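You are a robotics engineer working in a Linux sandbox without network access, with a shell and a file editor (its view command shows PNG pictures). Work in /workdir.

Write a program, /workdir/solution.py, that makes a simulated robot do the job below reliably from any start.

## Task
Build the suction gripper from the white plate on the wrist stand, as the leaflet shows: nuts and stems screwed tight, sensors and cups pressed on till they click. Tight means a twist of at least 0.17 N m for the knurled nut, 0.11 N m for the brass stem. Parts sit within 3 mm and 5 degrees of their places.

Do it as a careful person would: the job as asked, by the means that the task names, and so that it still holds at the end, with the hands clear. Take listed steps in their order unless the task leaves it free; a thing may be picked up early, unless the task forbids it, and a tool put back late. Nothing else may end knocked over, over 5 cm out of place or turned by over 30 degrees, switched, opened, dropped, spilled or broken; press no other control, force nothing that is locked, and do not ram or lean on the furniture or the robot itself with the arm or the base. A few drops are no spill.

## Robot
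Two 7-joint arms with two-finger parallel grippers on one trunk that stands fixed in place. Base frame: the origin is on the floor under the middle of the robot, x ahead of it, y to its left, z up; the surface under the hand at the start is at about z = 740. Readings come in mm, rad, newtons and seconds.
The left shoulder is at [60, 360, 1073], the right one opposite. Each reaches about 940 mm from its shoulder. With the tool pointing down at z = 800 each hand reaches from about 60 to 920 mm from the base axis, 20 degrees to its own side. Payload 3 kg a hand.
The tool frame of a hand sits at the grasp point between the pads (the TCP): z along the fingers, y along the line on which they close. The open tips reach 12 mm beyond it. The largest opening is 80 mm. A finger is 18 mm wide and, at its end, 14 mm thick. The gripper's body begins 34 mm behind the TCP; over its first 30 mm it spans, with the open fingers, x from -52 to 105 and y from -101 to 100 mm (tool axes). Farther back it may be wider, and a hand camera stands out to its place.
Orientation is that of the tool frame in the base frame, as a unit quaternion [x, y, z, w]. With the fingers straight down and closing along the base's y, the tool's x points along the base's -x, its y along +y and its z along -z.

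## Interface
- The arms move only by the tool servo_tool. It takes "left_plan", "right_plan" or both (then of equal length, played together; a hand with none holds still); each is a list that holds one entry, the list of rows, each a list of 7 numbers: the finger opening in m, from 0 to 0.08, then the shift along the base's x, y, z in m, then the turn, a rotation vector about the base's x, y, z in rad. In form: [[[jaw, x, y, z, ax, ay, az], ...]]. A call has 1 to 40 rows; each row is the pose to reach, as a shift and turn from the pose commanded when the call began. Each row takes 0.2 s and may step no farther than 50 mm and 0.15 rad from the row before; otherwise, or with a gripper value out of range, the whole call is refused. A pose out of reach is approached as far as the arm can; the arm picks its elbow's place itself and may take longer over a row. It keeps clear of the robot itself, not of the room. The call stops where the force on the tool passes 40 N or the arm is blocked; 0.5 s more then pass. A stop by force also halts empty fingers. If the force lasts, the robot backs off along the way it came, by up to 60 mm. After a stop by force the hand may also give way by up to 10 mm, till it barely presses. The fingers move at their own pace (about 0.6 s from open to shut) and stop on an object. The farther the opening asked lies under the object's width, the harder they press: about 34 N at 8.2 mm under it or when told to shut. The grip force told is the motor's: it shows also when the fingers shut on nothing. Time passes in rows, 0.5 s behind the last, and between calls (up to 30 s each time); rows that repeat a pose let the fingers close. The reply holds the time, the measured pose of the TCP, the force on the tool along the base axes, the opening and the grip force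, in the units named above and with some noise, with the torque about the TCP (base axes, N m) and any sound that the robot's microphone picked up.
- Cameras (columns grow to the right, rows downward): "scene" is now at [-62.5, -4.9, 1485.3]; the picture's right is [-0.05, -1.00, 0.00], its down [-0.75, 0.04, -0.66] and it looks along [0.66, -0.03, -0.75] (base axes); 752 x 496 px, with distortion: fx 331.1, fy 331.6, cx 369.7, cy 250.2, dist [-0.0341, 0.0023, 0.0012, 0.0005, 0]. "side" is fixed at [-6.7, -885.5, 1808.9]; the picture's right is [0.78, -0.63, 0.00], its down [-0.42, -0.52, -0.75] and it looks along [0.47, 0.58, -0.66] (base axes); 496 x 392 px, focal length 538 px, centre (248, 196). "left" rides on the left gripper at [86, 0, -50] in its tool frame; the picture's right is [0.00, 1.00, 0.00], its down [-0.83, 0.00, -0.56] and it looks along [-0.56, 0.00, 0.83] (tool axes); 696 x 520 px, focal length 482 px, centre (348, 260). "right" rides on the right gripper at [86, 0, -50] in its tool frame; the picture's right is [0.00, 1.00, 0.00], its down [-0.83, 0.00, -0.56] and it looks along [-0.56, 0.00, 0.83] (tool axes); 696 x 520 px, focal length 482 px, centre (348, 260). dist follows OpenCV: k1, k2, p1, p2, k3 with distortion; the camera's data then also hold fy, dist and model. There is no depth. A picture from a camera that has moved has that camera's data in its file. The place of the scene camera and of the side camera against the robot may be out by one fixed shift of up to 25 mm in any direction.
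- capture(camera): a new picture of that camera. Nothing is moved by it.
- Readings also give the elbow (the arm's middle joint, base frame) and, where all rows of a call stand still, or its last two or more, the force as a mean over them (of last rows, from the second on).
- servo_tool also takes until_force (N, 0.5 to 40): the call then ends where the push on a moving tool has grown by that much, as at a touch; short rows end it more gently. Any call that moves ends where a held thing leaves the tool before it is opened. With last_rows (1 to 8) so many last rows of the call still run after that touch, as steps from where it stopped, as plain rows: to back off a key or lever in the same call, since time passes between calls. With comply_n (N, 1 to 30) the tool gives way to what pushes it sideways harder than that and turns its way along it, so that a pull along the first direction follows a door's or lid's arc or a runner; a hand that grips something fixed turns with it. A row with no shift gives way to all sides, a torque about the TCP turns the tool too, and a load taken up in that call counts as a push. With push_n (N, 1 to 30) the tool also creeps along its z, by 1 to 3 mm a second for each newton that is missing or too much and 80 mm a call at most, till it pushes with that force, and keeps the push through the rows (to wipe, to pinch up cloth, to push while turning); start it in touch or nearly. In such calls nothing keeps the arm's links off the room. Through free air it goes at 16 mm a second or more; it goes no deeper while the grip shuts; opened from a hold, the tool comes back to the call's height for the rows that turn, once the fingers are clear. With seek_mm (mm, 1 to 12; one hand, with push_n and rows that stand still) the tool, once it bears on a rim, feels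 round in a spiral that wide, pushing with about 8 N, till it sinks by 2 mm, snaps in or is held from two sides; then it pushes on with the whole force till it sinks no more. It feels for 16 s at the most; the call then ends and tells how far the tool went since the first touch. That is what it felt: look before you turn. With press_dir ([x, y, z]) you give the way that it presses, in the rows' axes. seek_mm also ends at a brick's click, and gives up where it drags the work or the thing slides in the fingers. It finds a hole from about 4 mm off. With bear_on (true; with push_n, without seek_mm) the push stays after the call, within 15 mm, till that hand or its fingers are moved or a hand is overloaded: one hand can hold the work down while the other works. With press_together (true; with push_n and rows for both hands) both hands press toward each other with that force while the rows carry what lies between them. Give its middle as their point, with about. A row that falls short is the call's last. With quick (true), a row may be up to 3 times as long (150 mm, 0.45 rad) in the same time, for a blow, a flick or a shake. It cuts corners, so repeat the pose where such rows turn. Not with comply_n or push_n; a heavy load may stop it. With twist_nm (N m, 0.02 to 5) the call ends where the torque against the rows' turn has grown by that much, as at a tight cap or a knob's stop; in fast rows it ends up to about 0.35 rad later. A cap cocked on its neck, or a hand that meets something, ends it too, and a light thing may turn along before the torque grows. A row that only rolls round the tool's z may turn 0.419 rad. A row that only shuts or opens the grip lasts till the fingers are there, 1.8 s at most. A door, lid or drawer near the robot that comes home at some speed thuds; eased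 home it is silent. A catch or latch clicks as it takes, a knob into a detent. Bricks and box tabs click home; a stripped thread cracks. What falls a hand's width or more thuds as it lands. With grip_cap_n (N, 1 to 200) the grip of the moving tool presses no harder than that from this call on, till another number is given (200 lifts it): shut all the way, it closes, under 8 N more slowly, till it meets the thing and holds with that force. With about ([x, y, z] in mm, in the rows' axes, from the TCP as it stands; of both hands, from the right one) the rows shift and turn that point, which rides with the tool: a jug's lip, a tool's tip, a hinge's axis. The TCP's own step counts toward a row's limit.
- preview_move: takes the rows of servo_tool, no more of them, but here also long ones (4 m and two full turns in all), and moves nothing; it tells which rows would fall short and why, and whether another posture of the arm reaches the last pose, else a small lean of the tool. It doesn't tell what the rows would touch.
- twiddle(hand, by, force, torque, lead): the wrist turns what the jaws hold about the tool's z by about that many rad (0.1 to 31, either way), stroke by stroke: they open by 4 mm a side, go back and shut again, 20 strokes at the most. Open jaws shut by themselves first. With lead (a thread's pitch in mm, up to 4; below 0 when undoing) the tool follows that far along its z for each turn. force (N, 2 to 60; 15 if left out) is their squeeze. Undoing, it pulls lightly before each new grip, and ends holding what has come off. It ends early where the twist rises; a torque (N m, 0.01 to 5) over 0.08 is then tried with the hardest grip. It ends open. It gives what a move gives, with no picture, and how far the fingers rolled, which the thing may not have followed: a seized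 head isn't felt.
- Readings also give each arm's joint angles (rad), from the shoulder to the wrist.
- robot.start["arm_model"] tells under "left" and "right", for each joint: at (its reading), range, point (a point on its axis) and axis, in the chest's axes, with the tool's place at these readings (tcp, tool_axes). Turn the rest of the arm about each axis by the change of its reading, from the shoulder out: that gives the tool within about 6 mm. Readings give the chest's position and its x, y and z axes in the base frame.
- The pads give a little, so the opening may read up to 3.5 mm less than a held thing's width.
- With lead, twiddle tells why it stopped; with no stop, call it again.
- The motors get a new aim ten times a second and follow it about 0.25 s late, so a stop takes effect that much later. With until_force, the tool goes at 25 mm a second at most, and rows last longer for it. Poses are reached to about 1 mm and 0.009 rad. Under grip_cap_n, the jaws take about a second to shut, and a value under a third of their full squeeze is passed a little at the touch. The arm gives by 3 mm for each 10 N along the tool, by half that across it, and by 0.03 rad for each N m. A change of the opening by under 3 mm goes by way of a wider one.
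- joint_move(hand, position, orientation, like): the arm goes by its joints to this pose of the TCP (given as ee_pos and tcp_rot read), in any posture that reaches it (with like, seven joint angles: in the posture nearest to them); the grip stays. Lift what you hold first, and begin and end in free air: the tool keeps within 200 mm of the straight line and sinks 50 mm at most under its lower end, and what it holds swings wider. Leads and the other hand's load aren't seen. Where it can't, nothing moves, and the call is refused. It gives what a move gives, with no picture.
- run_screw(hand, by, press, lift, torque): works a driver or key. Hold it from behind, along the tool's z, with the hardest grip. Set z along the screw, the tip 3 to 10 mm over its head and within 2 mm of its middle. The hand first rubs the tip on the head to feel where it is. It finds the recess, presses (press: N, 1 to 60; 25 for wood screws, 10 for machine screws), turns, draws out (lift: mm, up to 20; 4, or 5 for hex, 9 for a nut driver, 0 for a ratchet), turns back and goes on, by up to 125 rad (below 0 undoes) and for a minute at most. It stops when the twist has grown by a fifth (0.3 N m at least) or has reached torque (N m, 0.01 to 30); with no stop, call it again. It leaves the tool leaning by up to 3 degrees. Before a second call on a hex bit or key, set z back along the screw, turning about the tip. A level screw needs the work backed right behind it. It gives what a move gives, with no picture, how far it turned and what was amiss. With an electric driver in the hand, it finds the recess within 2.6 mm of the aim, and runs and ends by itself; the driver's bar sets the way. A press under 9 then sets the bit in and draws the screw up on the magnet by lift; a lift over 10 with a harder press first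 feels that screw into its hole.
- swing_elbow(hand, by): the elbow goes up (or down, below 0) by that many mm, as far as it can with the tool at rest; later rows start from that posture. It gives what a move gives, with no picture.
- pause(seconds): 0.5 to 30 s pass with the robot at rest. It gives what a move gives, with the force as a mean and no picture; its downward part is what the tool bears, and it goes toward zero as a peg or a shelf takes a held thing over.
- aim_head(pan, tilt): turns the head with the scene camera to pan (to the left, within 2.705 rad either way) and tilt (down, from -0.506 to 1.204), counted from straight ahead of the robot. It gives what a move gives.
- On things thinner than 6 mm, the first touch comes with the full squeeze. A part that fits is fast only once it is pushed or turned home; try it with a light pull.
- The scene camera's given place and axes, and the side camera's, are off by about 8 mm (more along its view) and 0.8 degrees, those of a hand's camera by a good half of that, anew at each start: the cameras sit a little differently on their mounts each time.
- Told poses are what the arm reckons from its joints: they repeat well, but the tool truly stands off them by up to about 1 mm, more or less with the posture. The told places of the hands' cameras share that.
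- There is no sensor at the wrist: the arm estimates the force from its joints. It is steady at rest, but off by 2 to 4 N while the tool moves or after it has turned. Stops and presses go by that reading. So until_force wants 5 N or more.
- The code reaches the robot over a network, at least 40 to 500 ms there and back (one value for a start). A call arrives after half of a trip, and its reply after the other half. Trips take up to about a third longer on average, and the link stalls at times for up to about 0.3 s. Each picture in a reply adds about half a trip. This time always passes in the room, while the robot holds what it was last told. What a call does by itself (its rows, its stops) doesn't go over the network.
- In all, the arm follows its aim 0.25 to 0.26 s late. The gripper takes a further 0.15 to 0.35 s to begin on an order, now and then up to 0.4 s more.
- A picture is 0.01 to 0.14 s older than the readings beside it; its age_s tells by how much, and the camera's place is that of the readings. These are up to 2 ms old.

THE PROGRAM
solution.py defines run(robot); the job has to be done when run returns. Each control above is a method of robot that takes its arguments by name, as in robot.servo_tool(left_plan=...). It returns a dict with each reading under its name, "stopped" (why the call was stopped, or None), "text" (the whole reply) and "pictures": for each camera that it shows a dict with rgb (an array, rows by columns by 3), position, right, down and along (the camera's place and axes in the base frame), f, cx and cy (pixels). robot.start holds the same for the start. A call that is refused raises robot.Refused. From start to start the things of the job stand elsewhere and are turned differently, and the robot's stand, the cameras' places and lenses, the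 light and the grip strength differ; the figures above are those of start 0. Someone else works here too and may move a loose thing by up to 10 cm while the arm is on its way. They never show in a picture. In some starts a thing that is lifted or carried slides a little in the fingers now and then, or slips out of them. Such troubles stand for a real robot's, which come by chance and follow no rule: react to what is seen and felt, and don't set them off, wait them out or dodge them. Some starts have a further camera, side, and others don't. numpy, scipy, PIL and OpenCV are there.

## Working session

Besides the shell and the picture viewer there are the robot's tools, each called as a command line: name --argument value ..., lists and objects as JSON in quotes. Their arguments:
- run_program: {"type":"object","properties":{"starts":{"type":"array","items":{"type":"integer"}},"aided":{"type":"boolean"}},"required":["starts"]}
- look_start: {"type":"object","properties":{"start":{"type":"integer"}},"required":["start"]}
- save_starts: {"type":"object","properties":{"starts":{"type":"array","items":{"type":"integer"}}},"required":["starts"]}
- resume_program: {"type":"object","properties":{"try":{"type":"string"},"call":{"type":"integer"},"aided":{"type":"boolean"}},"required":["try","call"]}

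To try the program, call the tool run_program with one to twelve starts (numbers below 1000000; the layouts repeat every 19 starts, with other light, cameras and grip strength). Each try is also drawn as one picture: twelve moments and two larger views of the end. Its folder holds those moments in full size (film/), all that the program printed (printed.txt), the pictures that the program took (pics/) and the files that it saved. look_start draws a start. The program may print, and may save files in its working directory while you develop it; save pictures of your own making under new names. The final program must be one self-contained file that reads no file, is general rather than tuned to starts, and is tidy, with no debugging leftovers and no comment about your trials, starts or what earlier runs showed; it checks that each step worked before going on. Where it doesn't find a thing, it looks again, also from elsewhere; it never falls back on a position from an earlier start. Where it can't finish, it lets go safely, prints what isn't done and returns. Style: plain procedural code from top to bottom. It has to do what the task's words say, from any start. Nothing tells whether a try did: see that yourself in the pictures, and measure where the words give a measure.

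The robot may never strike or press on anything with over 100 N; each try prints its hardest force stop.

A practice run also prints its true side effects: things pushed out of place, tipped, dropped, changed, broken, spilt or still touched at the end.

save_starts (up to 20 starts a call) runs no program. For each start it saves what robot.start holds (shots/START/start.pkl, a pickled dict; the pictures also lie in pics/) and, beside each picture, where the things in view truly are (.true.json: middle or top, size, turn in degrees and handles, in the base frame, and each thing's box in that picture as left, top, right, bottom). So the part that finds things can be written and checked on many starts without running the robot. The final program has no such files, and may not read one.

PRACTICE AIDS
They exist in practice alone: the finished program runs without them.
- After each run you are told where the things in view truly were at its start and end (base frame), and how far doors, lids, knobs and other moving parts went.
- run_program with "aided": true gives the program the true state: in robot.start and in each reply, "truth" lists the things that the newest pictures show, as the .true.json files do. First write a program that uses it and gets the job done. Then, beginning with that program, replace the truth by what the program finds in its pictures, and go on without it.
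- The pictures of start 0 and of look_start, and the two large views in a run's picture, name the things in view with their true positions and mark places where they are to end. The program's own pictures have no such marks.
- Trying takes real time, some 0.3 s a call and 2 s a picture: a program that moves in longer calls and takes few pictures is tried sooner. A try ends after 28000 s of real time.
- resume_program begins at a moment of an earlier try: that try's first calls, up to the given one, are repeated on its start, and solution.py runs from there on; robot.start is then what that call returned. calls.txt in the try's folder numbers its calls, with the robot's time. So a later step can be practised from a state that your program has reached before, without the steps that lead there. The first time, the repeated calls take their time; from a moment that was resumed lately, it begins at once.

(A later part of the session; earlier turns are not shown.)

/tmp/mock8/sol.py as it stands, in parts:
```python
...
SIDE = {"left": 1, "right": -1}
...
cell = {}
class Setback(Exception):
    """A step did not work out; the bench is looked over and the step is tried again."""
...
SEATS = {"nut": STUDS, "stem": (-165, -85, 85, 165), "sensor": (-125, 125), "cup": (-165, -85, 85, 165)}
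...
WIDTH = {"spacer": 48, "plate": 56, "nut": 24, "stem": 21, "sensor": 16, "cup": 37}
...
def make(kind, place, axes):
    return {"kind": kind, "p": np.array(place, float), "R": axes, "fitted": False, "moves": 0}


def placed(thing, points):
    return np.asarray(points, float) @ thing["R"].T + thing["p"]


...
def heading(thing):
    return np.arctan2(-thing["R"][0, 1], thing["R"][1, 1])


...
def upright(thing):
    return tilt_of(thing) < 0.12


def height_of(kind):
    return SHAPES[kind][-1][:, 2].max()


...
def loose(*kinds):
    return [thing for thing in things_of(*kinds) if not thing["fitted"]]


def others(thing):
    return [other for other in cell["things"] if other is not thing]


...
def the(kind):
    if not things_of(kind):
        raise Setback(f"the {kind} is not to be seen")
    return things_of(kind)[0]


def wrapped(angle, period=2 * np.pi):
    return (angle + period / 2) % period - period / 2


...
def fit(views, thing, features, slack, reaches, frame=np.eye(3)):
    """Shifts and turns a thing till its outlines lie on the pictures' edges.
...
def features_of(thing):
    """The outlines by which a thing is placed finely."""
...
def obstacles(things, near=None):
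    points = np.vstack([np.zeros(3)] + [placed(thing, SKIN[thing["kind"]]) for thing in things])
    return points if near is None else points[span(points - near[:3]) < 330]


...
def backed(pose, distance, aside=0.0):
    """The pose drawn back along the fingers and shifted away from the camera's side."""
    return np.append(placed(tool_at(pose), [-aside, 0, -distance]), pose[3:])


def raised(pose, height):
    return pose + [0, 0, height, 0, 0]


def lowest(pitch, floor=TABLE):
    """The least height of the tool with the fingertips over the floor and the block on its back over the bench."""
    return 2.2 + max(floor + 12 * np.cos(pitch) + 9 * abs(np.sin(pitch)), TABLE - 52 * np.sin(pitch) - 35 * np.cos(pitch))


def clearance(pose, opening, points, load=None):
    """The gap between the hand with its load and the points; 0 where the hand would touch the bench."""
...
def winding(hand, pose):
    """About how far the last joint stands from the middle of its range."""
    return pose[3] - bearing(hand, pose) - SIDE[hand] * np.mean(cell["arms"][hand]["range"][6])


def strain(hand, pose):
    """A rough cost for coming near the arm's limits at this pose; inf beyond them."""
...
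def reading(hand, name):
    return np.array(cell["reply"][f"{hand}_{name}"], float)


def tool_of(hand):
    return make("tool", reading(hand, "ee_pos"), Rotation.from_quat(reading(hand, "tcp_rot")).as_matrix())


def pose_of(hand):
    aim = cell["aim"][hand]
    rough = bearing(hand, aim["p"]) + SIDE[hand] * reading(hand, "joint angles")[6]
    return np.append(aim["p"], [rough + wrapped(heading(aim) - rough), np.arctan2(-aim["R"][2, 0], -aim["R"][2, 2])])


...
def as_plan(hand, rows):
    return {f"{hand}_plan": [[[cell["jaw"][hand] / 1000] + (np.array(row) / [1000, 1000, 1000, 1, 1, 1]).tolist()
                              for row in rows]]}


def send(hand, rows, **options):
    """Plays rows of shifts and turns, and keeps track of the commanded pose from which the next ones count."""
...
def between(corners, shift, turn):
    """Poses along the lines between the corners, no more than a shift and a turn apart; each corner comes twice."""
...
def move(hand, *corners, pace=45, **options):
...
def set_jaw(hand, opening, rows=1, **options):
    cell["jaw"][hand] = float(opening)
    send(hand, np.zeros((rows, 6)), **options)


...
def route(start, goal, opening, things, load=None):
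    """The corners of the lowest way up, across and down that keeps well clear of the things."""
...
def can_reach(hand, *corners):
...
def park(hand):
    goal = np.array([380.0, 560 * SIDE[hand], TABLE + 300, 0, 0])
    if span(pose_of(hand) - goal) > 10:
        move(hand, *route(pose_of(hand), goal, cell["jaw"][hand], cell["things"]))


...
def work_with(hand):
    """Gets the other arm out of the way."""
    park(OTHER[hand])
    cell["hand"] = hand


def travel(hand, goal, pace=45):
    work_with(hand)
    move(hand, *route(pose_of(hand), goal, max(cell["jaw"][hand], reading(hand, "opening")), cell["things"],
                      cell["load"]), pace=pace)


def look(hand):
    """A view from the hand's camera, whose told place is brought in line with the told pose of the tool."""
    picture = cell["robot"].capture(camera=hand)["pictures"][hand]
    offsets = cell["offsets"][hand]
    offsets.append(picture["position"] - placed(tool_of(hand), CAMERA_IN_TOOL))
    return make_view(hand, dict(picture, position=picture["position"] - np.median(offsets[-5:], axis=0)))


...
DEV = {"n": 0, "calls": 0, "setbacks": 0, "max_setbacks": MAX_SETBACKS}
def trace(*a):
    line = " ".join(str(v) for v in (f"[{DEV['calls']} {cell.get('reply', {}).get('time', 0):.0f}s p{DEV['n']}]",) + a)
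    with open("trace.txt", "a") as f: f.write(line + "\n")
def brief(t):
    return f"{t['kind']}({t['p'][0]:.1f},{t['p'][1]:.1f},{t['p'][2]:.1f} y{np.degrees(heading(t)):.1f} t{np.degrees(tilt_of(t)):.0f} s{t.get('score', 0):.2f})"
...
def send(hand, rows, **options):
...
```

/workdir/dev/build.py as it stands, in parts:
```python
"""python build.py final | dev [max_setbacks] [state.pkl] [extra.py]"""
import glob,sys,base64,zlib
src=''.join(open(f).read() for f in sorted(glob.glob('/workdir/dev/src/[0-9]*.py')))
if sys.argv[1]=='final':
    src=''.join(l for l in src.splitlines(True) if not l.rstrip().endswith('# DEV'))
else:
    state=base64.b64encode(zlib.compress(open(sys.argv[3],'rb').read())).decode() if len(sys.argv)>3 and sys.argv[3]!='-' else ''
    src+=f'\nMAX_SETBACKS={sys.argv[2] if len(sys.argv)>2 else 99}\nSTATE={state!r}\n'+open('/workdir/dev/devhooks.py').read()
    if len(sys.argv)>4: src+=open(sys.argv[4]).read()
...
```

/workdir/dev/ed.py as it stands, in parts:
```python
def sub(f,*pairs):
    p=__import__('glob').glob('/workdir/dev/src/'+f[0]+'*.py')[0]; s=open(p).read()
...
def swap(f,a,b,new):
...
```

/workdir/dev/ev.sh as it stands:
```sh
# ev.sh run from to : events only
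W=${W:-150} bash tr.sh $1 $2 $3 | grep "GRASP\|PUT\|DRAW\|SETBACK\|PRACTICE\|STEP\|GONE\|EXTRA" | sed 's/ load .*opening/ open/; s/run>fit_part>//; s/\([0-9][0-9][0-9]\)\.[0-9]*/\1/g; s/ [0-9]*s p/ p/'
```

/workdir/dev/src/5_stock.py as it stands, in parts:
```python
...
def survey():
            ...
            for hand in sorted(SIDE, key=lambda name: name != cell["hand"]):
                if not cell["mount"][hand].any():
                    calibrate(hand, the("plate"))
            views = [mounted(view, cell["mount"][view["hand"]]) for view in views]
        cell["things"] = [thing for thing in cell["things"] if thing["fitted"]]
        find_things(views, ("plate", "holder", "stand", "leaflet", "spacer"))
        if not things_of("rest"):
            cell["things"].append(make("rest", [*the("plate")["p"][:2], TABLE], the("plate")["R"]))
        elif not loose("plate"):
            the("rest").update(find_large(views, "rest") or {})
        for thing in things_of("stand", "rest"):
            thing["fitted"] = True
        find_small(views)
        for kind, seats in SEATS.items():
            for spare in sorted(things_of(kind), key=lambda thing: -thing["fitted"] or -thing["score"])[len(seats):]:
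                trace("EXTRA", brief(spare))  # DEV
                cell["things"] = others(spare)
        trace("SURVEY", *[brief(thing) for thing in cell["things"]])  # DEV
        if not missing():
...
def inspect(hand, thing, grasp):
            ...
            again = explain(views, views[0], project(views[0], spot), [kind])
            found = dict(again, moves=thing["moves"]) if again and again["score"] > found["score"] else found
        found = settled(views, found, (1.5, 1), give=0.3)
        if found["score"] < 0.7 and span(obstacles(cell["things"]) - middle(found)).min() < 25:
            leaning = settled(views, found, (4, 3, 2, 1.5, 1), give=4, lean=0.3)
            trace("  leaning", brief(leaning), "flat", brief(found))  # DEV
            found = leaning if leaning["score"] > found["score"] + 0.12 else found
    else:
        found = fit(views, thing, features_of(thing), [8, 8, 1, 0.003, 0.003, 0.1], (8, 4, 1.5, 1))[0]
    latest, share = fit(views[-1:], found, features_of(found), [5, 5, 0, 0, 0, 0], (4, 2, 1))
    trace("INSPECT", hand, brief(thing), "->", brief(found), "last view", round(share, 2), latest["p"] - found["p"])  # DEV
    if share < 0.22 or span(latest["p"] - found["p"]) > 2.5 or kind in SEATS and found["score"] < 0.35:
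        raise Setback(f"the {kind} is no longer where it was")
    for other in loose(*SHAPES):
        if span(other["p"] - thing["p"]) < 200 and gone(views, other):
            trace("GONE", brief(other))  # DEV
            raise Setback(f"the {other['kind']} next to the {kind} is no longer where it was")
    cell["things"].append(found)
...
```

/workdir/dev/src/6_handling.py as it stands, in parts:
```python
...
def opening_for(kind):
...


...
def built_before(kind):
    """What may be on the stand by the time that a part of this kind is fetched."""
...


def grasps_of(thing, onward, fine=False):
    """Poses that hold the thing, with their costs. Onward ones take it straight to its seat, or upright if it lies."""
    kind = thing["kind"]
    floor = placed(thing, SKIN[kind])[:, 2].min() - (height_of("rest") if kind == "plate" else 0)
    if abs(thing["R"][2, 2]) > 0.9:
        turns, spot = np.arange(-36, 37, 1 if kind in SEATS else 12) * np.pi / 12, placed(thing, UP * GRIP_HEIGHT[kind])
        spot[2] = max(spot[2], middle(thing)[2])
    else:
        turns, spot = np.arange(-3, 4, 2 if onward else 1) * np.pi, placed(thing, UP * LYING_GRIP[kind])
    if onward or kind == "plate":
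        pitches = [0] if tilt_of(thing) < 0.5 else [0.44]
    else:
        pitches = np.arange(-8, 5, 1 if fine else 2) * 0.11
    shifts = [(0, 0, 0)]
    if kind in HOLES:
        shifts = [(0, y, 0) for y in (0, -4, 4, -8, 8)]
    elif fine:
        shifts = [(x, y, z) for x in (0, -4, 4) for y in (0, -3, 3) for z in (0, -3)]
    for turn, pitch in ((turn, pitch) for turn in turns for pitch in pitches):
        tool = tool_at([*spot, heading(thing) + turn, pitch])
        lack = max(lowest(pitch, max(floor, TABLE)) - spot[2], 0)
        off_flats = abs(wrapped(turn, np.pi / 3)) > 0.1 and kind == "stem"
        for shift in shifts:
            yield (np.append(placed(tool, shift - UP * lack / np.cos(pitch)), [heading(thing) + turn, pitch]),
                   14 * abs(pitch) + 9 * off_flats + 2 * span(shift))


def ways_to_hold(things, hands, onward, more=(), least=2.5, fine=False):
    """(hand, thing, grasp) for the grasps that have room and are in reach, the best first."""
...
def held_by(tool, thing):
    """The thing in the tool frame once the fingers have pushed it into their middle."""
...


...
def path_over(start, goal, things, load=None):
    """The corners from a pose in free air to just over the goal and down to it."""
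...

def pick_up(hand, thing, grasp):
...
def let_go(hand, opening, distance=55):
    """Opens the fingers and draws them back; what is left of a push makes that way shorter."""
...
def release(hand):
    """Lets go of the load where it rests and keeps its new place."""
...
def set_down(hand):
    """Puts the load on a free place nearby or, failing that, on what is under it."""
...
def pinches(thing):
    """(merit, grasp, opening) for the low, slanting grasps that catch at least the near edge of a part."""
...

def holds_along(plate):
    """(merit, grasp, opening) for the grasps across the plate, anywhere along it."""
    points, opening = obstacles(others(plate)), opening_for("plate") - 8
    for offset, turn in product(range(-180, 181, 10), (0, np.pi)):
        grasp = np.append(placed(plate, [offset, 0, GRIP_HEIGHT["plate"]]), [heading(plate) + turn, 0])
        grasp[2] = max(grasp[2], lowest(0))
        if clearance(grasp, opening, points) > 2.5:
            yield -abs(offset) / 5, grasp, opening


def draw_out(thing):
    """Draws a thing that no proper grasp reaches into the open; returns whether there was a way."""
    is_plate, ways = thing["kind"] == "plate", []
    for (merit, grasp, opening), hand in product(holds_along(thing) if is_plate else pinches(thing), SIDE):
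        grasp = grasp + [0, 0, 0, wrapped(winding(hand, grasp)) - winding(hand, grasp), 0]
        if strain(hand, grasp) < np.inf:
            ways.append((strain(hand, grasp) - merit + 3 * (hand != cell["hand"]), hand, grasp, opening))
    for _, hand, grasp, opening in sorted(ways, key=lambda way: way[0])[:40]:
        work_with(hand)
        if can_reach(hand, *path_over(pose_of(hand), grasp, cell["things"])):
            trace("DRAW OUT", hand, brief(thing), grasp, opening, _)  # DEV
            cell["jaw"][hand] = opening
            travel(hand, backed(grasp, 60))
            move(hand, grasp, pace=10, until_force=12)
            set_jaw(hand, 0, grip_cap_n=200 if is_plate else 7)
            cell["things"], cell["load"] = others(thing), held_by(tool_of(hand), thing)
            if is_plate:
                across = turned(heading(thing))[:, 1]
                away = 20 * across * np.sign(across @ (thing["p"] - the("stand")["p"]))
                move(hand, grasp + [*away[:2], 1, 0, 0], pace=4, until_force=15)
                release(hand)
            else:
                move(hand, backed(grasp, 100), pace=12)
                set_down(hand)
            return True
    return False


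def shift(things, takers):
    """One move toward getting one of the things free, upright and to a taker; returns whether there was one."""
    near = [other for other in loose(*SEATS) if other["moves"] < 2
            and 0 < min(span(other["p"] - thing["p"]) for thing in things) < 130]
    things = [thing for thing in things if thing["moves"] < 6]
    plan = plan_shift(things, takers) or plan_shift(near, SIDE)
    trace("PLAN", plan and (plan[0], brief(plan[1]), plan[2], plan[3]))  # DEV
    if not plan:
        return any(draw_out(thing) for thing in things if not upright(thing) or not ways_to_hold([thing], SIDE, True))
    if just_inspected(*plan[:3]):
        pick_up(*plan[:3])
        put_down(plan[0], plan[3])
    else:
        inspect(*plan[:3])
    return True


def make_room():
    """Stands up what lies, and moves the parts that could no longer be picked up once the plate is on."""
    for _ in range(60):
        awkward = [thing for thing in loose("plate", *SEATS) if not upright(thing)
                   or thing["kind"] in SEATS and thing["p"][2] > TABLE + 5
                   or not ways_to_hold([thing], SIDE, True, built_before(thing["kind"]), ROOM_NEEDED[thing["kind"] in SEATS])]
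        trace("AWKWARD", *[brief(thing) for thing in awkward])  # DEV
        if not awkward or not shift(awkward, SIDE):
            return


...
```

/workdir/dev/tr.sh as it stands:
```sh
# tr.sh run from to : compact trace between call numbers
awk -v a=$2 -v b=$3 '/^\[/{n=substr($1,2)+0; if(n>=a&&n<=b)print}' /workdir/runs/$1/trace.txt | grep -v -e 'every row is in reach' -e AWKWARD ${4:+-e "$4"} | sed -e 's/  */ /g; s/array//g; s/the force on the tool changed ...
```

View /workdir/runs/018_start44/film.png

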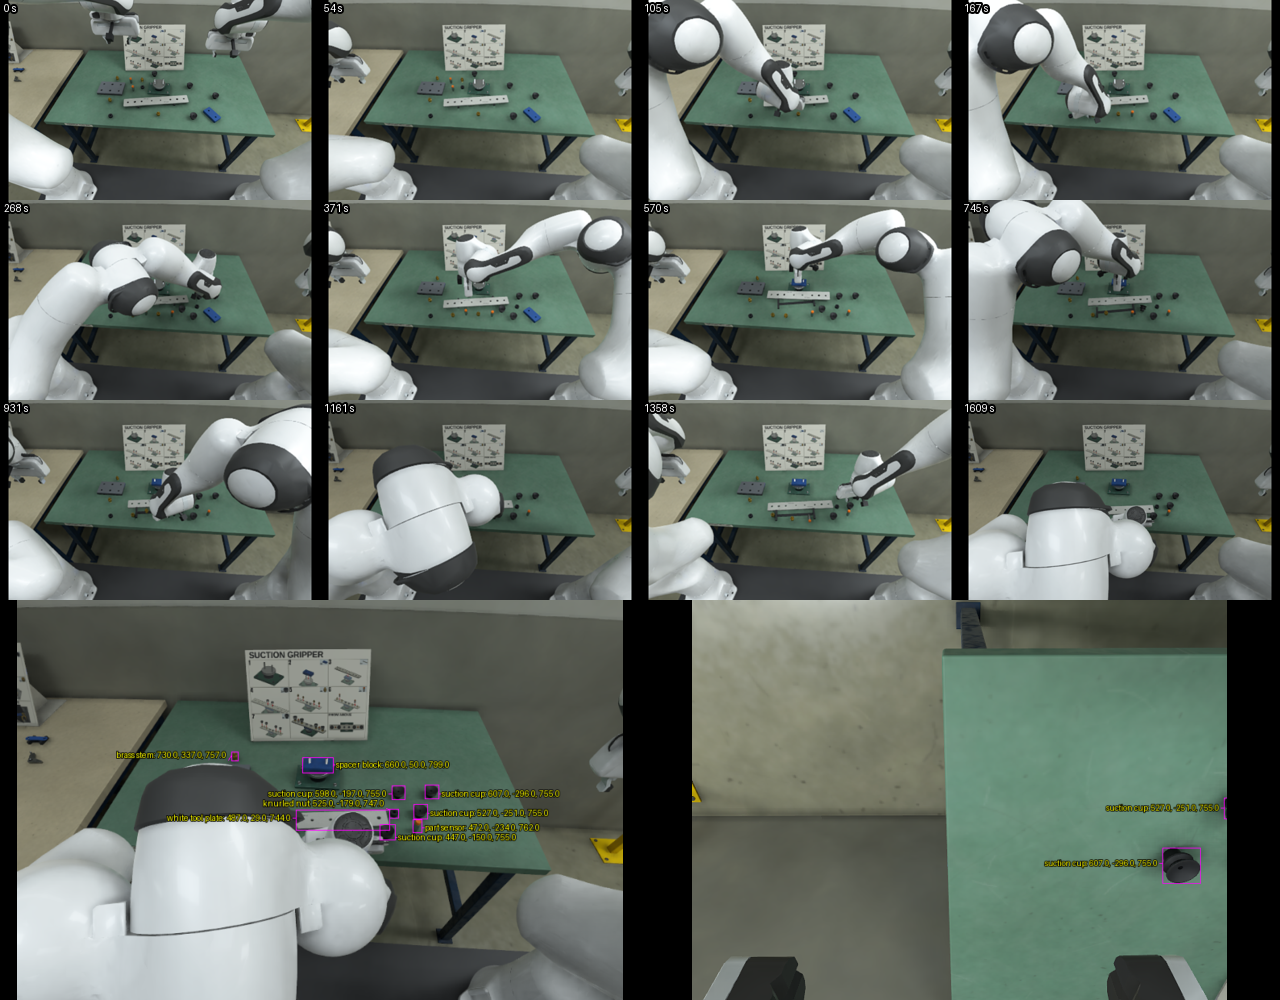

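```bash
cd /workdir/dev; cat ed.py; cp -r src /tmp/src_018; cat > /tmp/e.py <<'EOF'
from ed import *
sub('5', '''        elif not loose("plate"):
            the("rest").update''', '''        else:
            the("rest").update''',
'''        found = fit(views, thing, features_of(thing), [8, 8, 1, 0.003, 0.003, 0.1], (8, 4, 1.5, 1))[0]
''', '''        level, share = fit(views, thing, features_of(thing), [8, 8, 1, 0.003, 0.003, 0.1], (8, 4, 1.5, 1))
        leaning, leaning_share = fit(views, level, features_of(thing), [5, 5, 8, 0.2, 0.2, 0.1], (8, 5, 3, 1.5, 1))
        trace("  leaning", brief(leaning), round(leaning_share, 2), "flat", brief(level), round(share, 2))  # DEV
        found = leaning if leaning_share > share + 0.15 else level
''')
sub('6', '''        shifts = [(0, y, 0) for y in (0, -4, 4, -8, 8)]
''', '''        shifts = list(product(range(-130, 131, 10) if kind == "plate" and not onward else [0], (0, -4, 4, -8, 8), [0]))
''',
'''        shifts = [(x, y, z) for x in (0, -4, 4) for y in (0, -3, 3) for z in (0, -3)]
    for turn, pitch in ((turn, pitch) for turn in turns for pitch in pitches):
''', '''        shifts = list(product((0, -4, 4), (0, -3, 3), (0, -3)))
    for turn, pitch in product(turns, pitches):
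''',
'''        if clearance(pose, opening_for(kind), now) > needed - 1 \\
''', '''        if clearance(pose, opening_for(kind), now) > (1.5 if kind == "plate" else needed - 1) \\
''')
swap('6', 'def holds_along(plate):', 'def shift(things, takers):', '''def draw_out(thing):
    """Draws a small part that no proper grasp reaches into the open; returns whether there was a way."""
    ways = []
    for (merit, grasp, opening), hand in product(pinches(thing), SIDE):
        grasp = grasp + [0, 0, 0, wrapped(winding(hand, grasp)) - winding(hand, grasp), 0]
        if strain(hand, grasp) < np.inf:
            ways.append((strain(hand, grasp) - merit + 3 * (hand != cell["hand"]), hand, grasp, opening))
    for _, hand, grasp, opening in sorted(ways, key=lambda way: way[0])[:40]:
        work_with(hand)
        if can_reach(hand, *path_over(pose_of(hand), grasp, cell["things"])):
            trace("DRAW OUT", hand, brief(thing), grasp, opening, _)  # DEV
            cell["jaw"][hand] = opening
            travel(hand, backed(grasp, 60))
            move(hand, grasp, pace=10, until_force=12)
            set_jaw(hand, 0, grip_cap_n=7)
            cell["things"], cell["load"] = others(thing), held_by(tool_of(hand), thing)
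            move(hand, backed(grasp, 100), pace=12)
            set_down(hand)
            return True
    return False


''')
sub('6', '''        return any(draw_out(thing) for thing in things if not upright(thing) or not ways_to_hold([thing], SIDE, True))
''', '''        return any(draw_out(thing) for thing in things
                   if thing["kind"] in SEATS and not (upright(thing) and ways_to_hold([thing], SIDE, True)))
''')
EOF
PYTHONPATH=. python /tmp/e.py; sed -n '/^def draw_out/,/^def make_room/p' src/6_handling.py | head -50; cat t27.py; cat allmock.sh; grep -n "GRASP.*plate" -A2 ../runs/018_start43/trace.txt | cut -c1-220 | head; grep -n "GRASP.*plate" -B2 ../runs/018_start43/trace.txt | cut -c1-220 | head -4
```

```text
def sub(f,*pairs):
    p=__import__('glob').glob('/workdir/dev/src/'+f[0]+'*.py')[0]; s=open(p).read()
    for a,b in zip(pairs[::2],pairs[1::2]):
        assert a in s,(f,a); s=s.replace(a,b)
    open(p,'w').write(s)
def swap(f,a,b,new):
    p=__import__('glob').glob('/workdir/dev/src/'+f[0]+'*.py')[0]; s=open(p).read(); i=s.index(a); j=s.index(b,i) if b else len(s); open(p,'w').write(s[:i]+new+s[j:])
def draw_out(thing):
    """Draws a small part that no proper grasp reaches into the open; returns whether there was a way."""
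    ways = []
    for (merit, grasp, opening), hand in product(pinches(thing), SIDE):
        grasp = grasp + [0, 0, 0, wrapped(winding(hand, grasp)) - winding(hand, grasp), 0]
        if strain(hand, grasp) < np.inf:
            ways.append((strain(hand, grasp) - merit + 3 * (hand != cell["hand"]), hand, grasp, opening))
    for _, hand, grasp, opening in sorted(ways, key=lambda way: way[0])[:40]:
        work_with(hand)
        if can_reach(hand, *path_over(pose_of(hand), grasp, cell["things"])):
            trace("DRAW OUT", hand, brief(thing), grasp, opening, _)  # DEV
            cell["jaw"][hand] = opening
            travel(hand, backed(grasp, 60))
            move(hand, grasp, pace=10, until_force=12)
            set_jaw(hand, 0, grip_cap_n=7)
            cell["things"], cell["load"] = others(thing), held_by(tool_of(hand), thing)
            move(hand, backed(grasp, 100), pace=12)
            set_down(hand)
            return True
    return False


def shift(things, takers):
    """One move toward getting one of the things free, upright and to a taker; returns whether there was one."""
    near = [other for other in loose(*SEATS) if other["moves"] < 2
            and 0 < min(span(other["p"] - thing["p"]) for thing in things) < 130]
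    things = [thing for thing in things if thing["moves"] < 6]
    plan = plan_shift(things, takers) or plan_shift(near, SIDE)
    trace("PLAN", plan and (plan[0], brief(plan[1]), plan[2], plan[3]))  # DEV
    if not plan:
        return any(draw_out(thing) for thing in things
                   if thing["kind"] in SEATS and not (upright(thing) and ways_to_hold([thing], SIDE, True)))
    if just_inspected(*plan[:3]):
        pick_up(*plan[:3])
        put_down(plan[0], plan[3])
    else:
        inspect(*plan[:3])
    return True


def make_room():
# replays every first-round survey of the given runs and compares with the truth
exec(open('off.py').read())
import re
for run in sys.argv[1:]:
    tr=open(f'/workdir/runs/{run}/trace.txt').read().split('\n'); prev=None; todo=[]
    for l in tr:
        m=re.match(r'\[(\d+) \d+s p(\d+)\] (SURVEY|SETBACK)',l)
        if m:
            if m[3]=='SURVEY' and prev=='SETBACK': todo.append(int(m[2]))
            prev=m[3]
    for n in todo:
        reset(); lv(run,n); k=16 if any(t['fitted'] for t in things_of('plate')) else 12
        cell['bench']=pickle.load(open(laststate('/workdir/runs/'+run),'rb'))['bench']
        vs=[lv(run,i) for i in range(n-k+1,n+1)]; fixup(); t0=time.time()
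        cell["things"] = [thing for thing in cell["things"] if thing["fitted"]]
        find_things(vs, ("plate", "holder", "stand", "leaflet", "spacer")); find_small(vs)
        truth={}
        for t in vs[-1]['truth']: truth[(t['name'],tuple(t['centre']))]=t
        bad=[]; used=set()
        for t in truth.values():
            kind=NAMES[t['name']]
            if kind in('leaflet','rest'): continue
            c=min(things_of(kind),key=lambda x:span(middle(x)-t['centre']),default=None)
            if c is None or span(middle(c)-t['centre'])>15: bad.append(('MISS',kind,t['centre'],t['tilt'])); continue
            used.add(id(c)); dt=abs(np.degrees(tilt_of(c))-t['tilt'])
            if kind in('nut','spacer','plate'): dt=min(dt,180-dt)
            if span(middle(c)-t['centre'])>4 or dt>(18 if kind in SEATS else 2): bad.append((brief(c),t['centre'],t['tilt']))
        bad+=[('EXTRA',brief(x)) for x in loose(*SEATS) if id(x) not in used]
        if bad: print(run,n,round(time.time()-t0),*bad,flush=True)
    print(run,len(todo),'surveys')
cd /workdir/dev; rm -f /tmp/m*.out; echo ${@:-$(seq 0 18)} | tr ' ' '\n' | xargs -P2 -I{} sh -c 'timeout 300 python mock.py {} > /tmp/m{}.out 2>&1'; for f in $(ls -v /tmp/m*.out); do tail -4 $f | tr '\n' ' '; echo; done
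166:[153 240s p37] GRASP left plate(538.3,-89.0,752.2 y85.0 t0 s0.85) [538.34 -89.04 761.22  -1.66   0.  ] load [0.13 0.   8.47] opening 55.9
167-[154 241s p37] send left 4 {} [538.7 -88.8 816.4] off [-0.36 -0.24 -0.18] 0.005 F [ 0.8  1.  -7.8] Tz -0.04 open 55.9 31.4 q [ 0.8  0.7 -0.1  0.1 -0.9] 
168-[155 243s p37] send left 4 {} [534.6 -89.8 790.5] off [0.37 0.47 0.87] 0.004 F [ 0.2  1.7 -5.4] Tz 0.15 open 55.9 32.4 q [ 0.8  0.7 -0.1  0.1 -1. ] 
--
256:[251 390s p67] GRASP right plate(534.9,-90.3,752.1 y84.9 t0 s0.85) [526.91 -89.56 761.11   1.48   0.  ] load [ 0.1  -0.    8.58] opening 55.9
257-[252 392s p67] send right 4 {} [526.9 -89.4 816.3] off [ 0.01 -0.16 -0.19] 0.005 F [-1.2  0.  -6.7] Tz 0.07 open 55.9 31.7 q [ 0.3  0.4  0.2 -0.2 -0.8] 
258-[253 393s p67] PRACTICE DROP plate 0 4 [527.2 -90.  858.9] bring_over>bring_over>travel>move
--
295:[300 458s p85] GRASP left plate(527.9,-88.4,751.9 y84.5 t0 s0.88) [527.87 -88.35 760.87  -1.67   0.  ] load [-0.42  0.    9.13] opening 55.9
296-[301 459s p85] send left 4 {} [527.9 -88.3 815.5] off [-0.03 -0.05  0.37] 0.002 F [ 0.6 -0.2 -5.1] Tz -0.09 open 55.9 32.1 q [ 1.   0.7 -0.2  0.2 -1. ] 
164-[152 238s p37] send left 2 {'until_force': 12} [538.  -89.1 760.7] off [0.34 0.06 0.52] 0.005 F [ 1.   0.6 -0.9] Tz 0.07 open 78.5 0.1 q [ 0.8  0.8 -0.1  0.1 -1. ] 
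165-[153 240s p37] send left 1 {'grip_cap_n': 200} [538.1 -89.1 760.8] off [0.14 0.04 0.27] 0.006 F [0.5 1.  0.2] Tz 0.03 open 55.9 32.2 q [ 0.8  0.8 -0.1  0.1 -1. ] 
166:[153 240s p37] GRASP left plate(538.3,-89.0,752.2 y85.0 t0 s0.85) [538.34 -89.04 761.22  -1.66   0.  ] load [0.13 0.   8.47] opening 55.9
--
```

```bash
cd /workdir/dev; cat > x_off.py <<'EOF'
def dev_step(steps):
    hand = "left"
    for offset in (50, 70, 90, 110):
        plate = the("plate")
        grasp = min((g for g, c in grasps_of(plate, False) if abs((g[:3] - plate["p"]) @ plate["R"][:, 0] * np.sign(plate["R"][1, 0]) - offset) < 1 and abs((g[:3] - plate["p"]) @ plate["R"][:, 1]) < 1), key=lambda g: abs(winding(hand, g)))
        print(offset, "gap", clearance(grasp, 78, obstacles(others(plate))))
        if clearance(grasp, 78, obstacles(others(plate))) < 2: continue
        cell["jaw"][hand] = 78.0
        travel(hand, backed(grasp, 55))
        pick_up(hand, plate, grasp)
        for k in range(3):
            look(hand)
            print(offset, reading(hand, "grasp_force"), reading(hand, "wrist_force"), reading(hand, "ft_torque"), [(t["centre"], t["tilt"]) for t in DEV["truth"] if "tool plate" in t["name"]])
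            move(hand, backed(grasp, 55) + [30, 0, 0, 0, 0], backed(grasp, 55))
        move(hand, raised(grasp, 12)); move(hand, raised(grasp, 0.5), pace=3)
        release(hand)
    raise RuntimeError("dev stop")
EOF
python build.py dev 0 - x_off.py
```

```text
1628 lines
```

run_program --starts '[39,43]' --aided true

```text
start 39: the program ran to its end; ended at 146 s after 92 calls; force stops 0; side effects: vg rest is still touched; picture: runs/019_start39/film.png
truly, at the start (base frame, mm): spacer block middle [547.0, -375.0, 749.0], turned 38.0 degrees; white tool plate middle [535.0, -11.0, 756.0], turned -92.0 degrees; knurled nut middle [538.0, 268.0, 747.0], turned -14.0 degrees; knurled nut middle [426.0, -14.0, 747.0], turned 38.0 degrees; brass stem middle [439.0, 214.0, 757.0], turned 124.0 degrees; brass stem middle [762.0, -86.0, 757.0], turned 149.0 degrees; brass stem middle [628.0, 70.0, 757.0], turned -129.0 degrees; brass stem middle [534.0, 228.0, 757.0], turned -172.0 degrees; part sensor middle [772.0, 207.0, 762.0], turned 68.0 degrees; part sensor middle [736.0, 87.0, 762.0], turned 129.0 degrees; suction cup middle [747.0, -305.0, 755.0], turned -69.0 degrees; suction cup middle [751.0, -159.0, 755.0], turned 49.0 degrees; suction cup middle [439.0, -266.0, 755.0], turned 171.0 degrees; suction cup middle [768.0, -432.0, 755.0], turned 79.0 degrees; plate rest middle [535.0, -11.0, 746.0], turned -92.0 degrees; stem holder middle [640.0, 255.0, 748.0], turned -90.0 degrees
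truly, at the end (base frame, mm): spacer block middle [547.0, -375.0, 749.0], turned 38.0 degrees; white tool plate middle [537.0, -12.0, 756.0], turned -92.0 degrees; knurled nut middle [538.0, 268.0, 747.0], turned -14.0 degrees; knurled nut middle [426.0, -14.0, 747.0], turned 38.0 degrees; brass stem middle [439.0, 214.0, 757.0], turned 124.0 degrees; brass stem middle [762.0, -86.0, 757.0], turned 149.0 degrees; brass stem middle [628.0, 70.0, 757.0], turned -129.0 degrees; brass stem middle [534.0, 228.0, 757.0], turned -172.0 degrees; part sensor middle [772.0, 207.0, 762.0], turned 68.0 degrees; part sensor middle [736.0, 87.0, 762.0], turned 129.0 degrees; suction cup middle [747.0, -305.0, 755.0], turned -69.0 degrees; suction cup middle [751.0, -159.0, 755.0], turned 49.0 degrees; suction cup middle [439.0, -266.0, 755.0], turned 171.0 degrees; suction cup middle [768.0, -432.0, 755.0], turned 79.0 degrees; plate rest middle [536.0, -12.0, 746.0], turned -92.0 degrees; stem holder middle [640.0, 255.0, 748.0], turned -90.0 degrees
50 gap 21.025420261518303
50 26.2 [ 0.  -1.4 -5. ] [ 0.3  -0.04 -0.03] [([535.0, -10.0, 806.0], 5)]
50 26.1 [ 0.5 -1.1 -4.6] [ 0.37  0.02 -0.07] [([536.0, -10.0, 805.0], 6)]
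50 25.8 [-0.2 -1.4 -5.2] [0.48 0.05 0.  ] [([536.0, -10.0, 804.0], 8)]
70 gap 14.478697278020803
70 26.1 [ 0.3 -0.6 -6.2] [ 0.52 -0.06 -0.06] [([536.0, -9.0, 795.0], 12)]
70 25.6 [ 0.9 -1.2 -3.7] [ 0.16 -0.07  0.07] [([536.0, -9.0, 792.0], 15)]
70 25.7 [ 1.1 -1.4 -2.4] [ 0.28  0.02 -0.15] [([536.0, -9.0, 790.0], 14)]
90 gap 4.706040253711922
90 25.8 [ 0.3  0.2 -5.4] [ 0.35 -0.12 -0.18] [([537.0, -9.0, 788.0], 14)]
90 26.3 [ 0.6  0.9 -3.3] [-0.13  0.05  0.  ] [([538.0, -9.0, 789.0], 14)]
90 25.5 [ 1.   1.  -3.8] [-0.19  0.06 -0.18] [([537.0, -9.0, 789.0], 14)]
110 gap 3.1922470024769822
Setback with the spacer: the fingers did not close on the plate
time 145.8 calls 92 pictures 29 setbacks 1

start 43: the program ran to its end; ended at 149 s after 92 calls; force stops 0; side effects: vg rest is still touched; picture: runs/019_start43/film.png
truly, at the start (base frame, mm): spacer block middle [496.0, -415.0, 749.0], turned 108.0 degrees; white tool plate middle [538.0, -89.0, 756.0], turned -95.0 degrees; knurled nut middle [620.0, 121.0, 747.0], turned 94.0 degrees; knurled nut middle [513.0, 292.0, 747.0], turned -140.0 degrees; brass stem middle [841.0, 268.0, 757.0], turned 105.0 degrees; brass stem middle [453.0, 79.0, 757.0], turned 152.0 degrees; brass stem middle [441.0, 283.0, 757.0], turned 148.0 degrees; brass stem middle [746.0, 224.0, 757.0], turned 119.0 degrees; part sensor middle [483.0, 207.0, 762.0], turned -89.0 degrees; part sensor middle [773.0, 43.0, 762.0], turned 80.0 degrees; suction cup middle [419.0, -152.0, 755.0], turned 59.0 degrees; suction cup middle [714.0, -156.0, 755.0], turned 126.0 degrees; suction cup middle [602.0, -322.0, 755.0], turned 12.0 degrees; suction cup middle [746.0, -6.0, 755.0], turned 17.0 degrees; stem holder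 middle [640.0, 255.0, 748.0], turned -90.0 degrees; plate rest middle [538.0, -89.0, 746.0], turned -95.0 degrees
truly, at the end (base frame, mm): spacer block middle [496.0, -415.0, 749.0], turned 108.0 degrees; white tool plate middle [538.0, -91.0, 756.0], turned -95.0 degrees; knurled nut middle [620.0, 121.0, 747.0], turned 94.0 degrees; knurled nut middle [513.0, 292.0, 747.0], turned -140.0 degrees; brass stem middle [841.0, 268.0, 757.0], turned 105.0 degrees; brass stem middle [453.0, 79.0, 757.0], turned 152.0 degrees; brass stem middle [441.0, 283.0, 757.0], turned 148.0 degrees; brass stem middle [746.0, 224.0, 757.0], turned 119.0 degrees; part sensor middle [483.0, 207.0, 762.0], turned -89.0 degrees; part sensor middle [773.0, 43.0, 762.0], turned 80.0 degrees; suction cup middle [419.0, -152.0, 755.0], turned 59.0 degrees; suction cup middle [714.0, -156.0, 755.0], turned 126.0 degrees; suction cup middle [602.0, -322.0, 755.0], turned 12.0 degrees; suction cup middle [746.0, -6.0, 755.0], turned 17.0 degrees; plate rest middle [538.0, -89.0, 746.0], turned -95.0 degrees; stem holder middle [640.0, 255.0, 748.0], turned -90.0 degrees
50 gap 5.000000000490669
50 32.3 [-0.8  0.2 -6.1] [ 0.19 -0.16 -0.33] [([538.0, -90.0, 811.0], 1)]
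50 32.7 [ 0.1 -0.3 -5.6] [0.26 0.09 0.08] [([538.0, -90.0, 811.0], 0)]
50 32.2 [ 0.1 -1.1 -4.1] [ 0.37 -0.17 -0.21] [([538.0, -89.0, 811.0], 0)]
70 gap 4.999999998986592
70 31.2 [ 0.6  0.3 -4.7] [ 0.11  0.11 -0.08] [([537.0, -89.0, 804.0], 6)]
70 32.0 [ 1.6  0.2 -5.3] [ 0.24  0.21 -0.03] [([538.0, -89.0, 799.0], 10)]
70 32.2 [ 1.6  1.5 -3.5] [-0.18  0.31 -0.1 ] [([538.0, -88.0, 792.0], 15)]
90 gap 4.451888355884191
90 32.3 [-1.  -1.1 -5.5] [ 0.35 -0.11 -0.1 ] [([538.0, -88.0, 789.0], 14)]
90 31.9 [-0.9  0.3 -3.5] [-0.14  0.05 -0.07] [([538.0, -88.0, 788.0], 13)]
90 31.9 [-1.5  0.1 -3. ] [ 0.07 -0.04 -0.14] [([538.0, -88.0, 789.0], 14)]
110 gap 3.9836528496909835
Setback with the spacer: the fingers did not close on the plate
time 149.1 calls 92 pictures 29 setbacks 1
```

```bash
cd /workdir/dev; cat > /tmp/e.py <<'EOF'
from ed import *
sub('6', '''        shifts = list(product(range(-130, 131, 10) if kind == "plate" and not onward else [0], (0, -4, 4, -8, 8), [0]))
''', '''        shifts = [(0, y, 0) for y in (0, -4, 4, -8, 8)]
''',
'''(1.5 if kind == "plate" else needed - 1)''', '''needed - 1''',
'''def shift(things, takers):''', '''def end_grasps(hand, plate, points):
    """Deep grasps on this hand's end of the plate, the one with the most room first."""
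    outward, yaw = SIDE[hand] * np.sign(plate["R"][1, 0]), -SIDE[hand] * np.pi / 2
    grasps = [np.append(placed(plate, [outward * x, 0, 0])[:2], [lowest(0), yaw + wrapped(heading(plate) - yaw, np.pi), 0])
              for x in range(175, 124, -10)]
    gaps = [min(clearance(grasp, opening, points) for opening in (WIDTH["plate"], opening_for("plate")))
            for grasp in grasps]
    return [grasps[index] for index in np.argsort(gaps)[::-1] if gaps[index] > 2 and strain(hand, grasps[index]) < np.inf]


def move_both(pivot, corners, pace, force):
    """Shifts and turns both hands as one about the pivot, till they meet that force."""
    rows = [[*step[:3], 0, 0, step[3]] for step in between(np.array([np.zeros(5), *corners]), pace, 0.06)]
    send("left", rows, **as_plan("right", rows), about=(pivot - tool_of("right")["p"]).tolist(), until_force=force)
    cell["aim"]["right"] = tool_of("right")


def lay_back(plate):
    """Lifts a plate whose middle no hand can get at by both its ends, and lays it on its rest."""
    rest, points, opening = the("rest"), obstacles(others(plate) + built_before("plate")), opening_for("plate")
    goals = [make("plate", placed(rest, [0, y, height_of("rest")]), rest["R"]) for y in (0, -9, 9, -18, 18, -27, 27)]
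    goals = [goal for goal in goals if any(clearance(grasp, opening, points) > 4.8 for grasp, _ in grasps_of(goal, True))]
    grasps = {hand: end_grasps(hand, plate, points) for hand in SIDE}
    trace("LAY BACK", brief(plate), [brief(goal) for goal in goals[:1]], [g[:1] for g in grasps.values()])  # DEV
    if not goals or not all(grasps.values()):
        return
    park(cell["hand"])
    try:
        for hand in SIDE:
            cell["jaw"][hand] = opening
            move(hand, *route(pose_of(hand), raised(grasps[hand][0], 40), opening, cell["things"]))
            move(hand, grasps[hand][0], until_force=12)
        for hand in SIDE:
            set_jaw(hand, 0, grip_cap_n=20)
            if abs(reading(hand, "opening") - WIDTH["plate"]) > 4:
                raise Setback("the fingers did not close on the end of the plate")
        across = [*(goals[0]["p"] - plate["p"])[:2], 25, wrapped(heading(rest) - heading(plate), np.pi), 0]
        move_both(plate["p"], [[0, 0, 25, 0, 0], across], 15, 25)
        move_both(goals[0]["p"], [[0, 0, -25, 0, 0]], 2, 8)
        cell["things"] = others(plate) + goals[:1]
    finally:
        for hand in SIDE:
            set_jaw(hand, opening)
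        for hand in SIDE:
            let_go(hand, opening)


def shift(things, takers):''',
'''    for _ in range(60):
        awkward''', '''    for plate in loose("plate"):
        if not upright(plate) or not ways_to_hold([plate], SIDE, True):
            lay_back(plate)
    for _ in range(60):
        awkward''')
EOF
PYTHONPATH=. python /tmp/e.py; cat mock.py | head -120; sed -i 's/GRASP\\|PUT/GRASP\\|LAY\\|PUT/' ev.sh
```

```text
import os,sys,glob,json,pickle,shutil
os.environ['OMP_NUM_THREADS']='1'; os.environ['OPENBLAS_NUM_THREADS']='1'
s=int(sys.argv[1]); import warnings; warnings.filterwarnings('ignore',message='.*(multiply|cast)')
src=''.join(open(f).read() for f in sorted(glob.glob('/workdir/dev/src/[0-9]*.py')))+'\nMAX_SETBACKS=0\nSTATE=""\n'+open('/workdir/dev/devhooks.py').read()
shutil.rmtree(f'/tmp/mock{s}',ignore_errors=True); os.makedirs(f'/tmp/mock{s}'); os.chdir(f'/tmp/mock{s}')
open('sol.py','w').write(src); exec(compile(src,f'/tmp/mock{s}/sol.py','exec')); cv2.setNumThreads(1)
NAMES={'spacer block':'spacer','white tool plate':'plate','knurled nut':'nut','brass stem':'stem','part sensor':'sensor','suction cup':'cup','stem holder':'holder','plate rest':'rest','leaflet':'leaflet'}
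T={}
for f in glob.glob(f'/workdir/shots/{s}/pics/*.true.json')+glob.glob(f'/workdir/shots/{s}/*.true.json'):
    j=json.load(open(f))
    for t in (j if isinstance(j,list) else j['things']): T[t['name'],tuple(t['centre'])]=t
for f in glob.glob(f'/workdir/runs/009_start{s}/sv_*.pkl'):
    for t in pickle.load(open(f,'rb'))['truth']:
        if not any(k[0]==t['name'] and span(np.subtract(k[1],t['centre']))<25 for k in T): T[t['name'],tuple(t['centre'])]=t
W=[]
for t in T.values():
    k=NAMES.get(t['name'])
    if k:
        R=turned(np.radians(t['yaw']+(90 if s!=17 else -90)*(t['tilt']>45)),np.pi/2*(t['tilt']>45)); p=t['centre']-R[:,2]*height_of(k)/2
        if t['tilt']<45: p[2]=min((740,750,752),key=lambda z:abs(z-p[2]))
        W.append(make(k,p,R))
h=[t for t in W if t['kind']=='holder'][0]['p']
STAND=make('stand',[660 if s==8 or h[0]<665 else 710,round((h[1]-305)/50)*50,740],turned(np.pi/2)); W.append(STAND)
0 and print(s,'stand',STAND['p'],'plate',[(t['p']-STAND['p'],round(np.degrees(heading(t)))) for t in W if t['kind']=='plate'],{k:sum(t['kind']==k for t in W) for k in SEATS})
COL={'stand':[(40,72,58),(20,20,20),(130,125,120),(200,200,200),(200,200,200)],'leaflet':[(160,155,135)],'holder':[(90,90,92)],'rest':[(30,30,30)]*3,'spacer':[(30,60,130)],'plate':[(190,188,175)],'nut':[(35,35,35)],'stem':[(130,100,25)]*3,'sensor':[(55,75,62)]*2+[(215,110,35)],'cup':[(35,35,35)]*3}
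class Mock:
    class Refused(Exception): pass
    def __init__(self):
        self.start=pickle.load(open(f'/workdir/shots/{s}/start.pkl','rb')); self.t=0
        self.tool={h:make('tool',self.start[h+'_ee_pos'],turned(0,np.pi)) for h in SIDE}; self.yaw={h:0. for h in SIDE}; self.open={h:80 for h in SIDE}; self.held=None; self.worst=99
    def reply(self,stopped=None,text='',tz=0):
        r={'stopped':stopped,'text':text,'time':self.t}
        for h in SIDE:
            q7=SIDE[h]*(self.yaw[h]-bearing(h,self.tool[h]['p'])); assert -3.65<q7<2.08,(h,q7)
            a=[2.077-q7,-3.648-q7] if h=='right' else [q7+3.648,q7-2.077]
            r.update({h+'_ee_pos':self.tool[h]['p'].copy(),h+'_tcp_rot':Rotation.from_matrix(self.tool[h]['R']).as_quat(),h+'_wrist_force':[0,0,0],h+'_ft_torque':[0,0,tz],h+'_opening':self.open[h],h+'_grasp_force':0,h+'_joint angles':[0]*6+[q7],h+" joints allow a turn about the tool's z of":a})
        return r
    def preview_move(self,**kw):
        (k,v),=kw.items()
        if len(v[0])>40: raise self.Refused('rows')
        return {'text':'every row is in reach'}
    def servo_tool(self,**kw):
        h='left' if 'left_plan' in kw else 'right'; rows=np.array(kw[h+'_plan'][0]); assert len(rows)<=40 and 0<=rows[0,0]<=.08
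        t0=self.tool[h]; self.t+=.2*len(rows)+.8; stop=None; text=''; tz=0; jaw=rows[0,0]*1000
        if self.held and self.held[0]==h and jaw>0:
            w=self.held[1]; self.held=None
            if tilt_of(w)<.2: w['R']=turned(heading(w))
            if 'seat' not in w: w['p'][2]+=min((740,757),key=lambda z:abs(z-placed(w,SKIN[w['kind']])[:,2].min()))-placed(w,np.vstack(SHAPES[w['kind']]))[:,2].min()
        if not self.held:
            self.open[h]=jaw
            if jaw==0:
                w=min([w for w in W if w['kind'] in WIDTH],key=lambda w:span(middle(w)-t0['p']))
                if span(middle(w)-t0['p'])<22: self.held=(h,w,held_by(t0,w)); self.open[h]=WIDTH[w['kind']]-1
        for r in rows:
            n=make('tool',t0['p']+r[1:4]*1000,Rotation.from_rotvec(r[4:]).as_matrix()@t0['R']); o=self.tool[h]
            d=Rotation.from_matrix(n['R']@o['R'].T).as_rotvec(); assert span(n['p']-o['p'])<=50 and (span(d)<=.15 or span(d[:2])<.01 and span(d)<.419),(d,n['p']-o['p'])
            self.yaw[h]+=wrapped(heading(n)-heading(o)); self.tool[h]=n
            if self.held and self.held[0]==h:
                w=self.held[1]; k=w['kind']; c=carried_by(n,self.held[2])
                if 'seat' in w:
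                    if k in TIGHT:
                        w['p'][2]=max(w['p'][2]+d[2]/6.28*1.25,740+HOME[k]); tz=.4*(w['p'][2]==740+HOME[k]); self.open[h]=WIDTH[k]-2+5*tz*abs(np.sin(4*self.yaw[h]))
                    elif 'until_force' in kw and not text: stop='touch'; n['p'][2]+=740+HOME[k]-w['p'][2]; w['p'][2]=740+HOME[k]; text='heard: snap'; break
                else:
                    w.update(p=c['p'],R=c['R']); z=740+HOME[k]+{'nut':8,'stem':3.5,'sensor':8,'cup':6}.get(k,0)
                    if abs(w['p'][0]-STAND['p'][0])<3 and abs(w['p'][1]-STAND['p'][1])<170 and z-6<w['p'][2]<z and 'until_force' in kw:
                        n['p'][2]+=z-w['p'][2]; w['p'][2]=z; w['seat']=1; stop='touch'; break
            ob=obstacles([w for w in W if not (self.held and w is self.held[1]) and span(middle(w)-n['p'])>35],n['p'])
            g=clearance(np.append(n['p'],[heading(n),np.arctan2(-n['R'][2,0],-n['R'][2,2])]),self.open[h],ob)
            g=g if g>0 or n['p'][2]>780 else 99
            if g<1.5: trace('COLLISION',g,n['p'])
            self.worst=min(self.worst,g)
        return self.reply(stop,text,tz)
    def capture(self,camera):
        t=self.tool[camera]; ax=CAMERA_AXES_IN_TOOL@t['R'].T; v={'eye':placed(t,CAMERA_IN_TOOL),'axes':ax,'f':481.8*2,'centre':np.array([695.5,519.5])}
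        im=np.zeros((1040,1392,3),np.uint8); im[:]=(90,80,60)
        def poly(P,c):
            d=(P-v['eye'])@ax[2]-8
            if d.max()<=0: return
            if d.min()<0: P=np.vstack([P[d>0]]+[a+(b-a)*da/(da-db) for a,da in zip(P[d>0],d[d>0]) for b,db in zip(P[d<=0],d[d<=0])])
            px=hull(v,P)[1].astype(np.float32)
            if abs(px).max()>3000:
                a,px=cv2.intersectConvexConvex(px,np.float32([[-9,-9],[1400,-9],[1400,1050],[-9,1050]]))
                if px is None: return
            cv2.fillConvexPoly(im,np.round(px*8).astype(np.int32),c,shift=3)
        poly(slab(760,1300,740)+[735,0,0],(72,99,82))
        L=[]
        for w in W:
            for i,(p,c) in enumerate(zip(SHAPES[w['kind']],COL[w['kind']])):
                if w['kind']=='sensor' and i<2 and tilt_of(w)>1: c=(140,140,140)
                if w['kind']=='stand' and i>2:
                    x=STUDS[i-3]
                    for a,b in ((50,67),(68,75),(76,88)): L.append((placed(w,lathe((3.9,a),(3.9,b),x=x)),(235,235,235)))
                else: L.append((placed(w,p),c))
            L+=[(placed(w,p+.01*UP),(12,16,20)) for p in HOLES.get(w['kind'],[])]
        L+=[(placed(STAND,p),(130,130,130)) for p in SCREWS]
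        for P,c in sorted(L,key=lambda l:l[0][:,2].max()): poly(P,c)
        return {'pictures':{camera:{'rgb':cv2.resize(im,(696,520),interpolation=cv2.INTER_AREA),'position':v['eye'],'right':ax[0],'down':ax[1],'along':ax[2],'f':481.8,'cx':348,'cy':260}}}
M=Mock()
try: run(M)
except RuntimeError: pass
print(s,'worst gap',round(M.worst,1),'puts',open('trace.txt').read().count(' PUT '),'cpu',round(time.process_time()))
```

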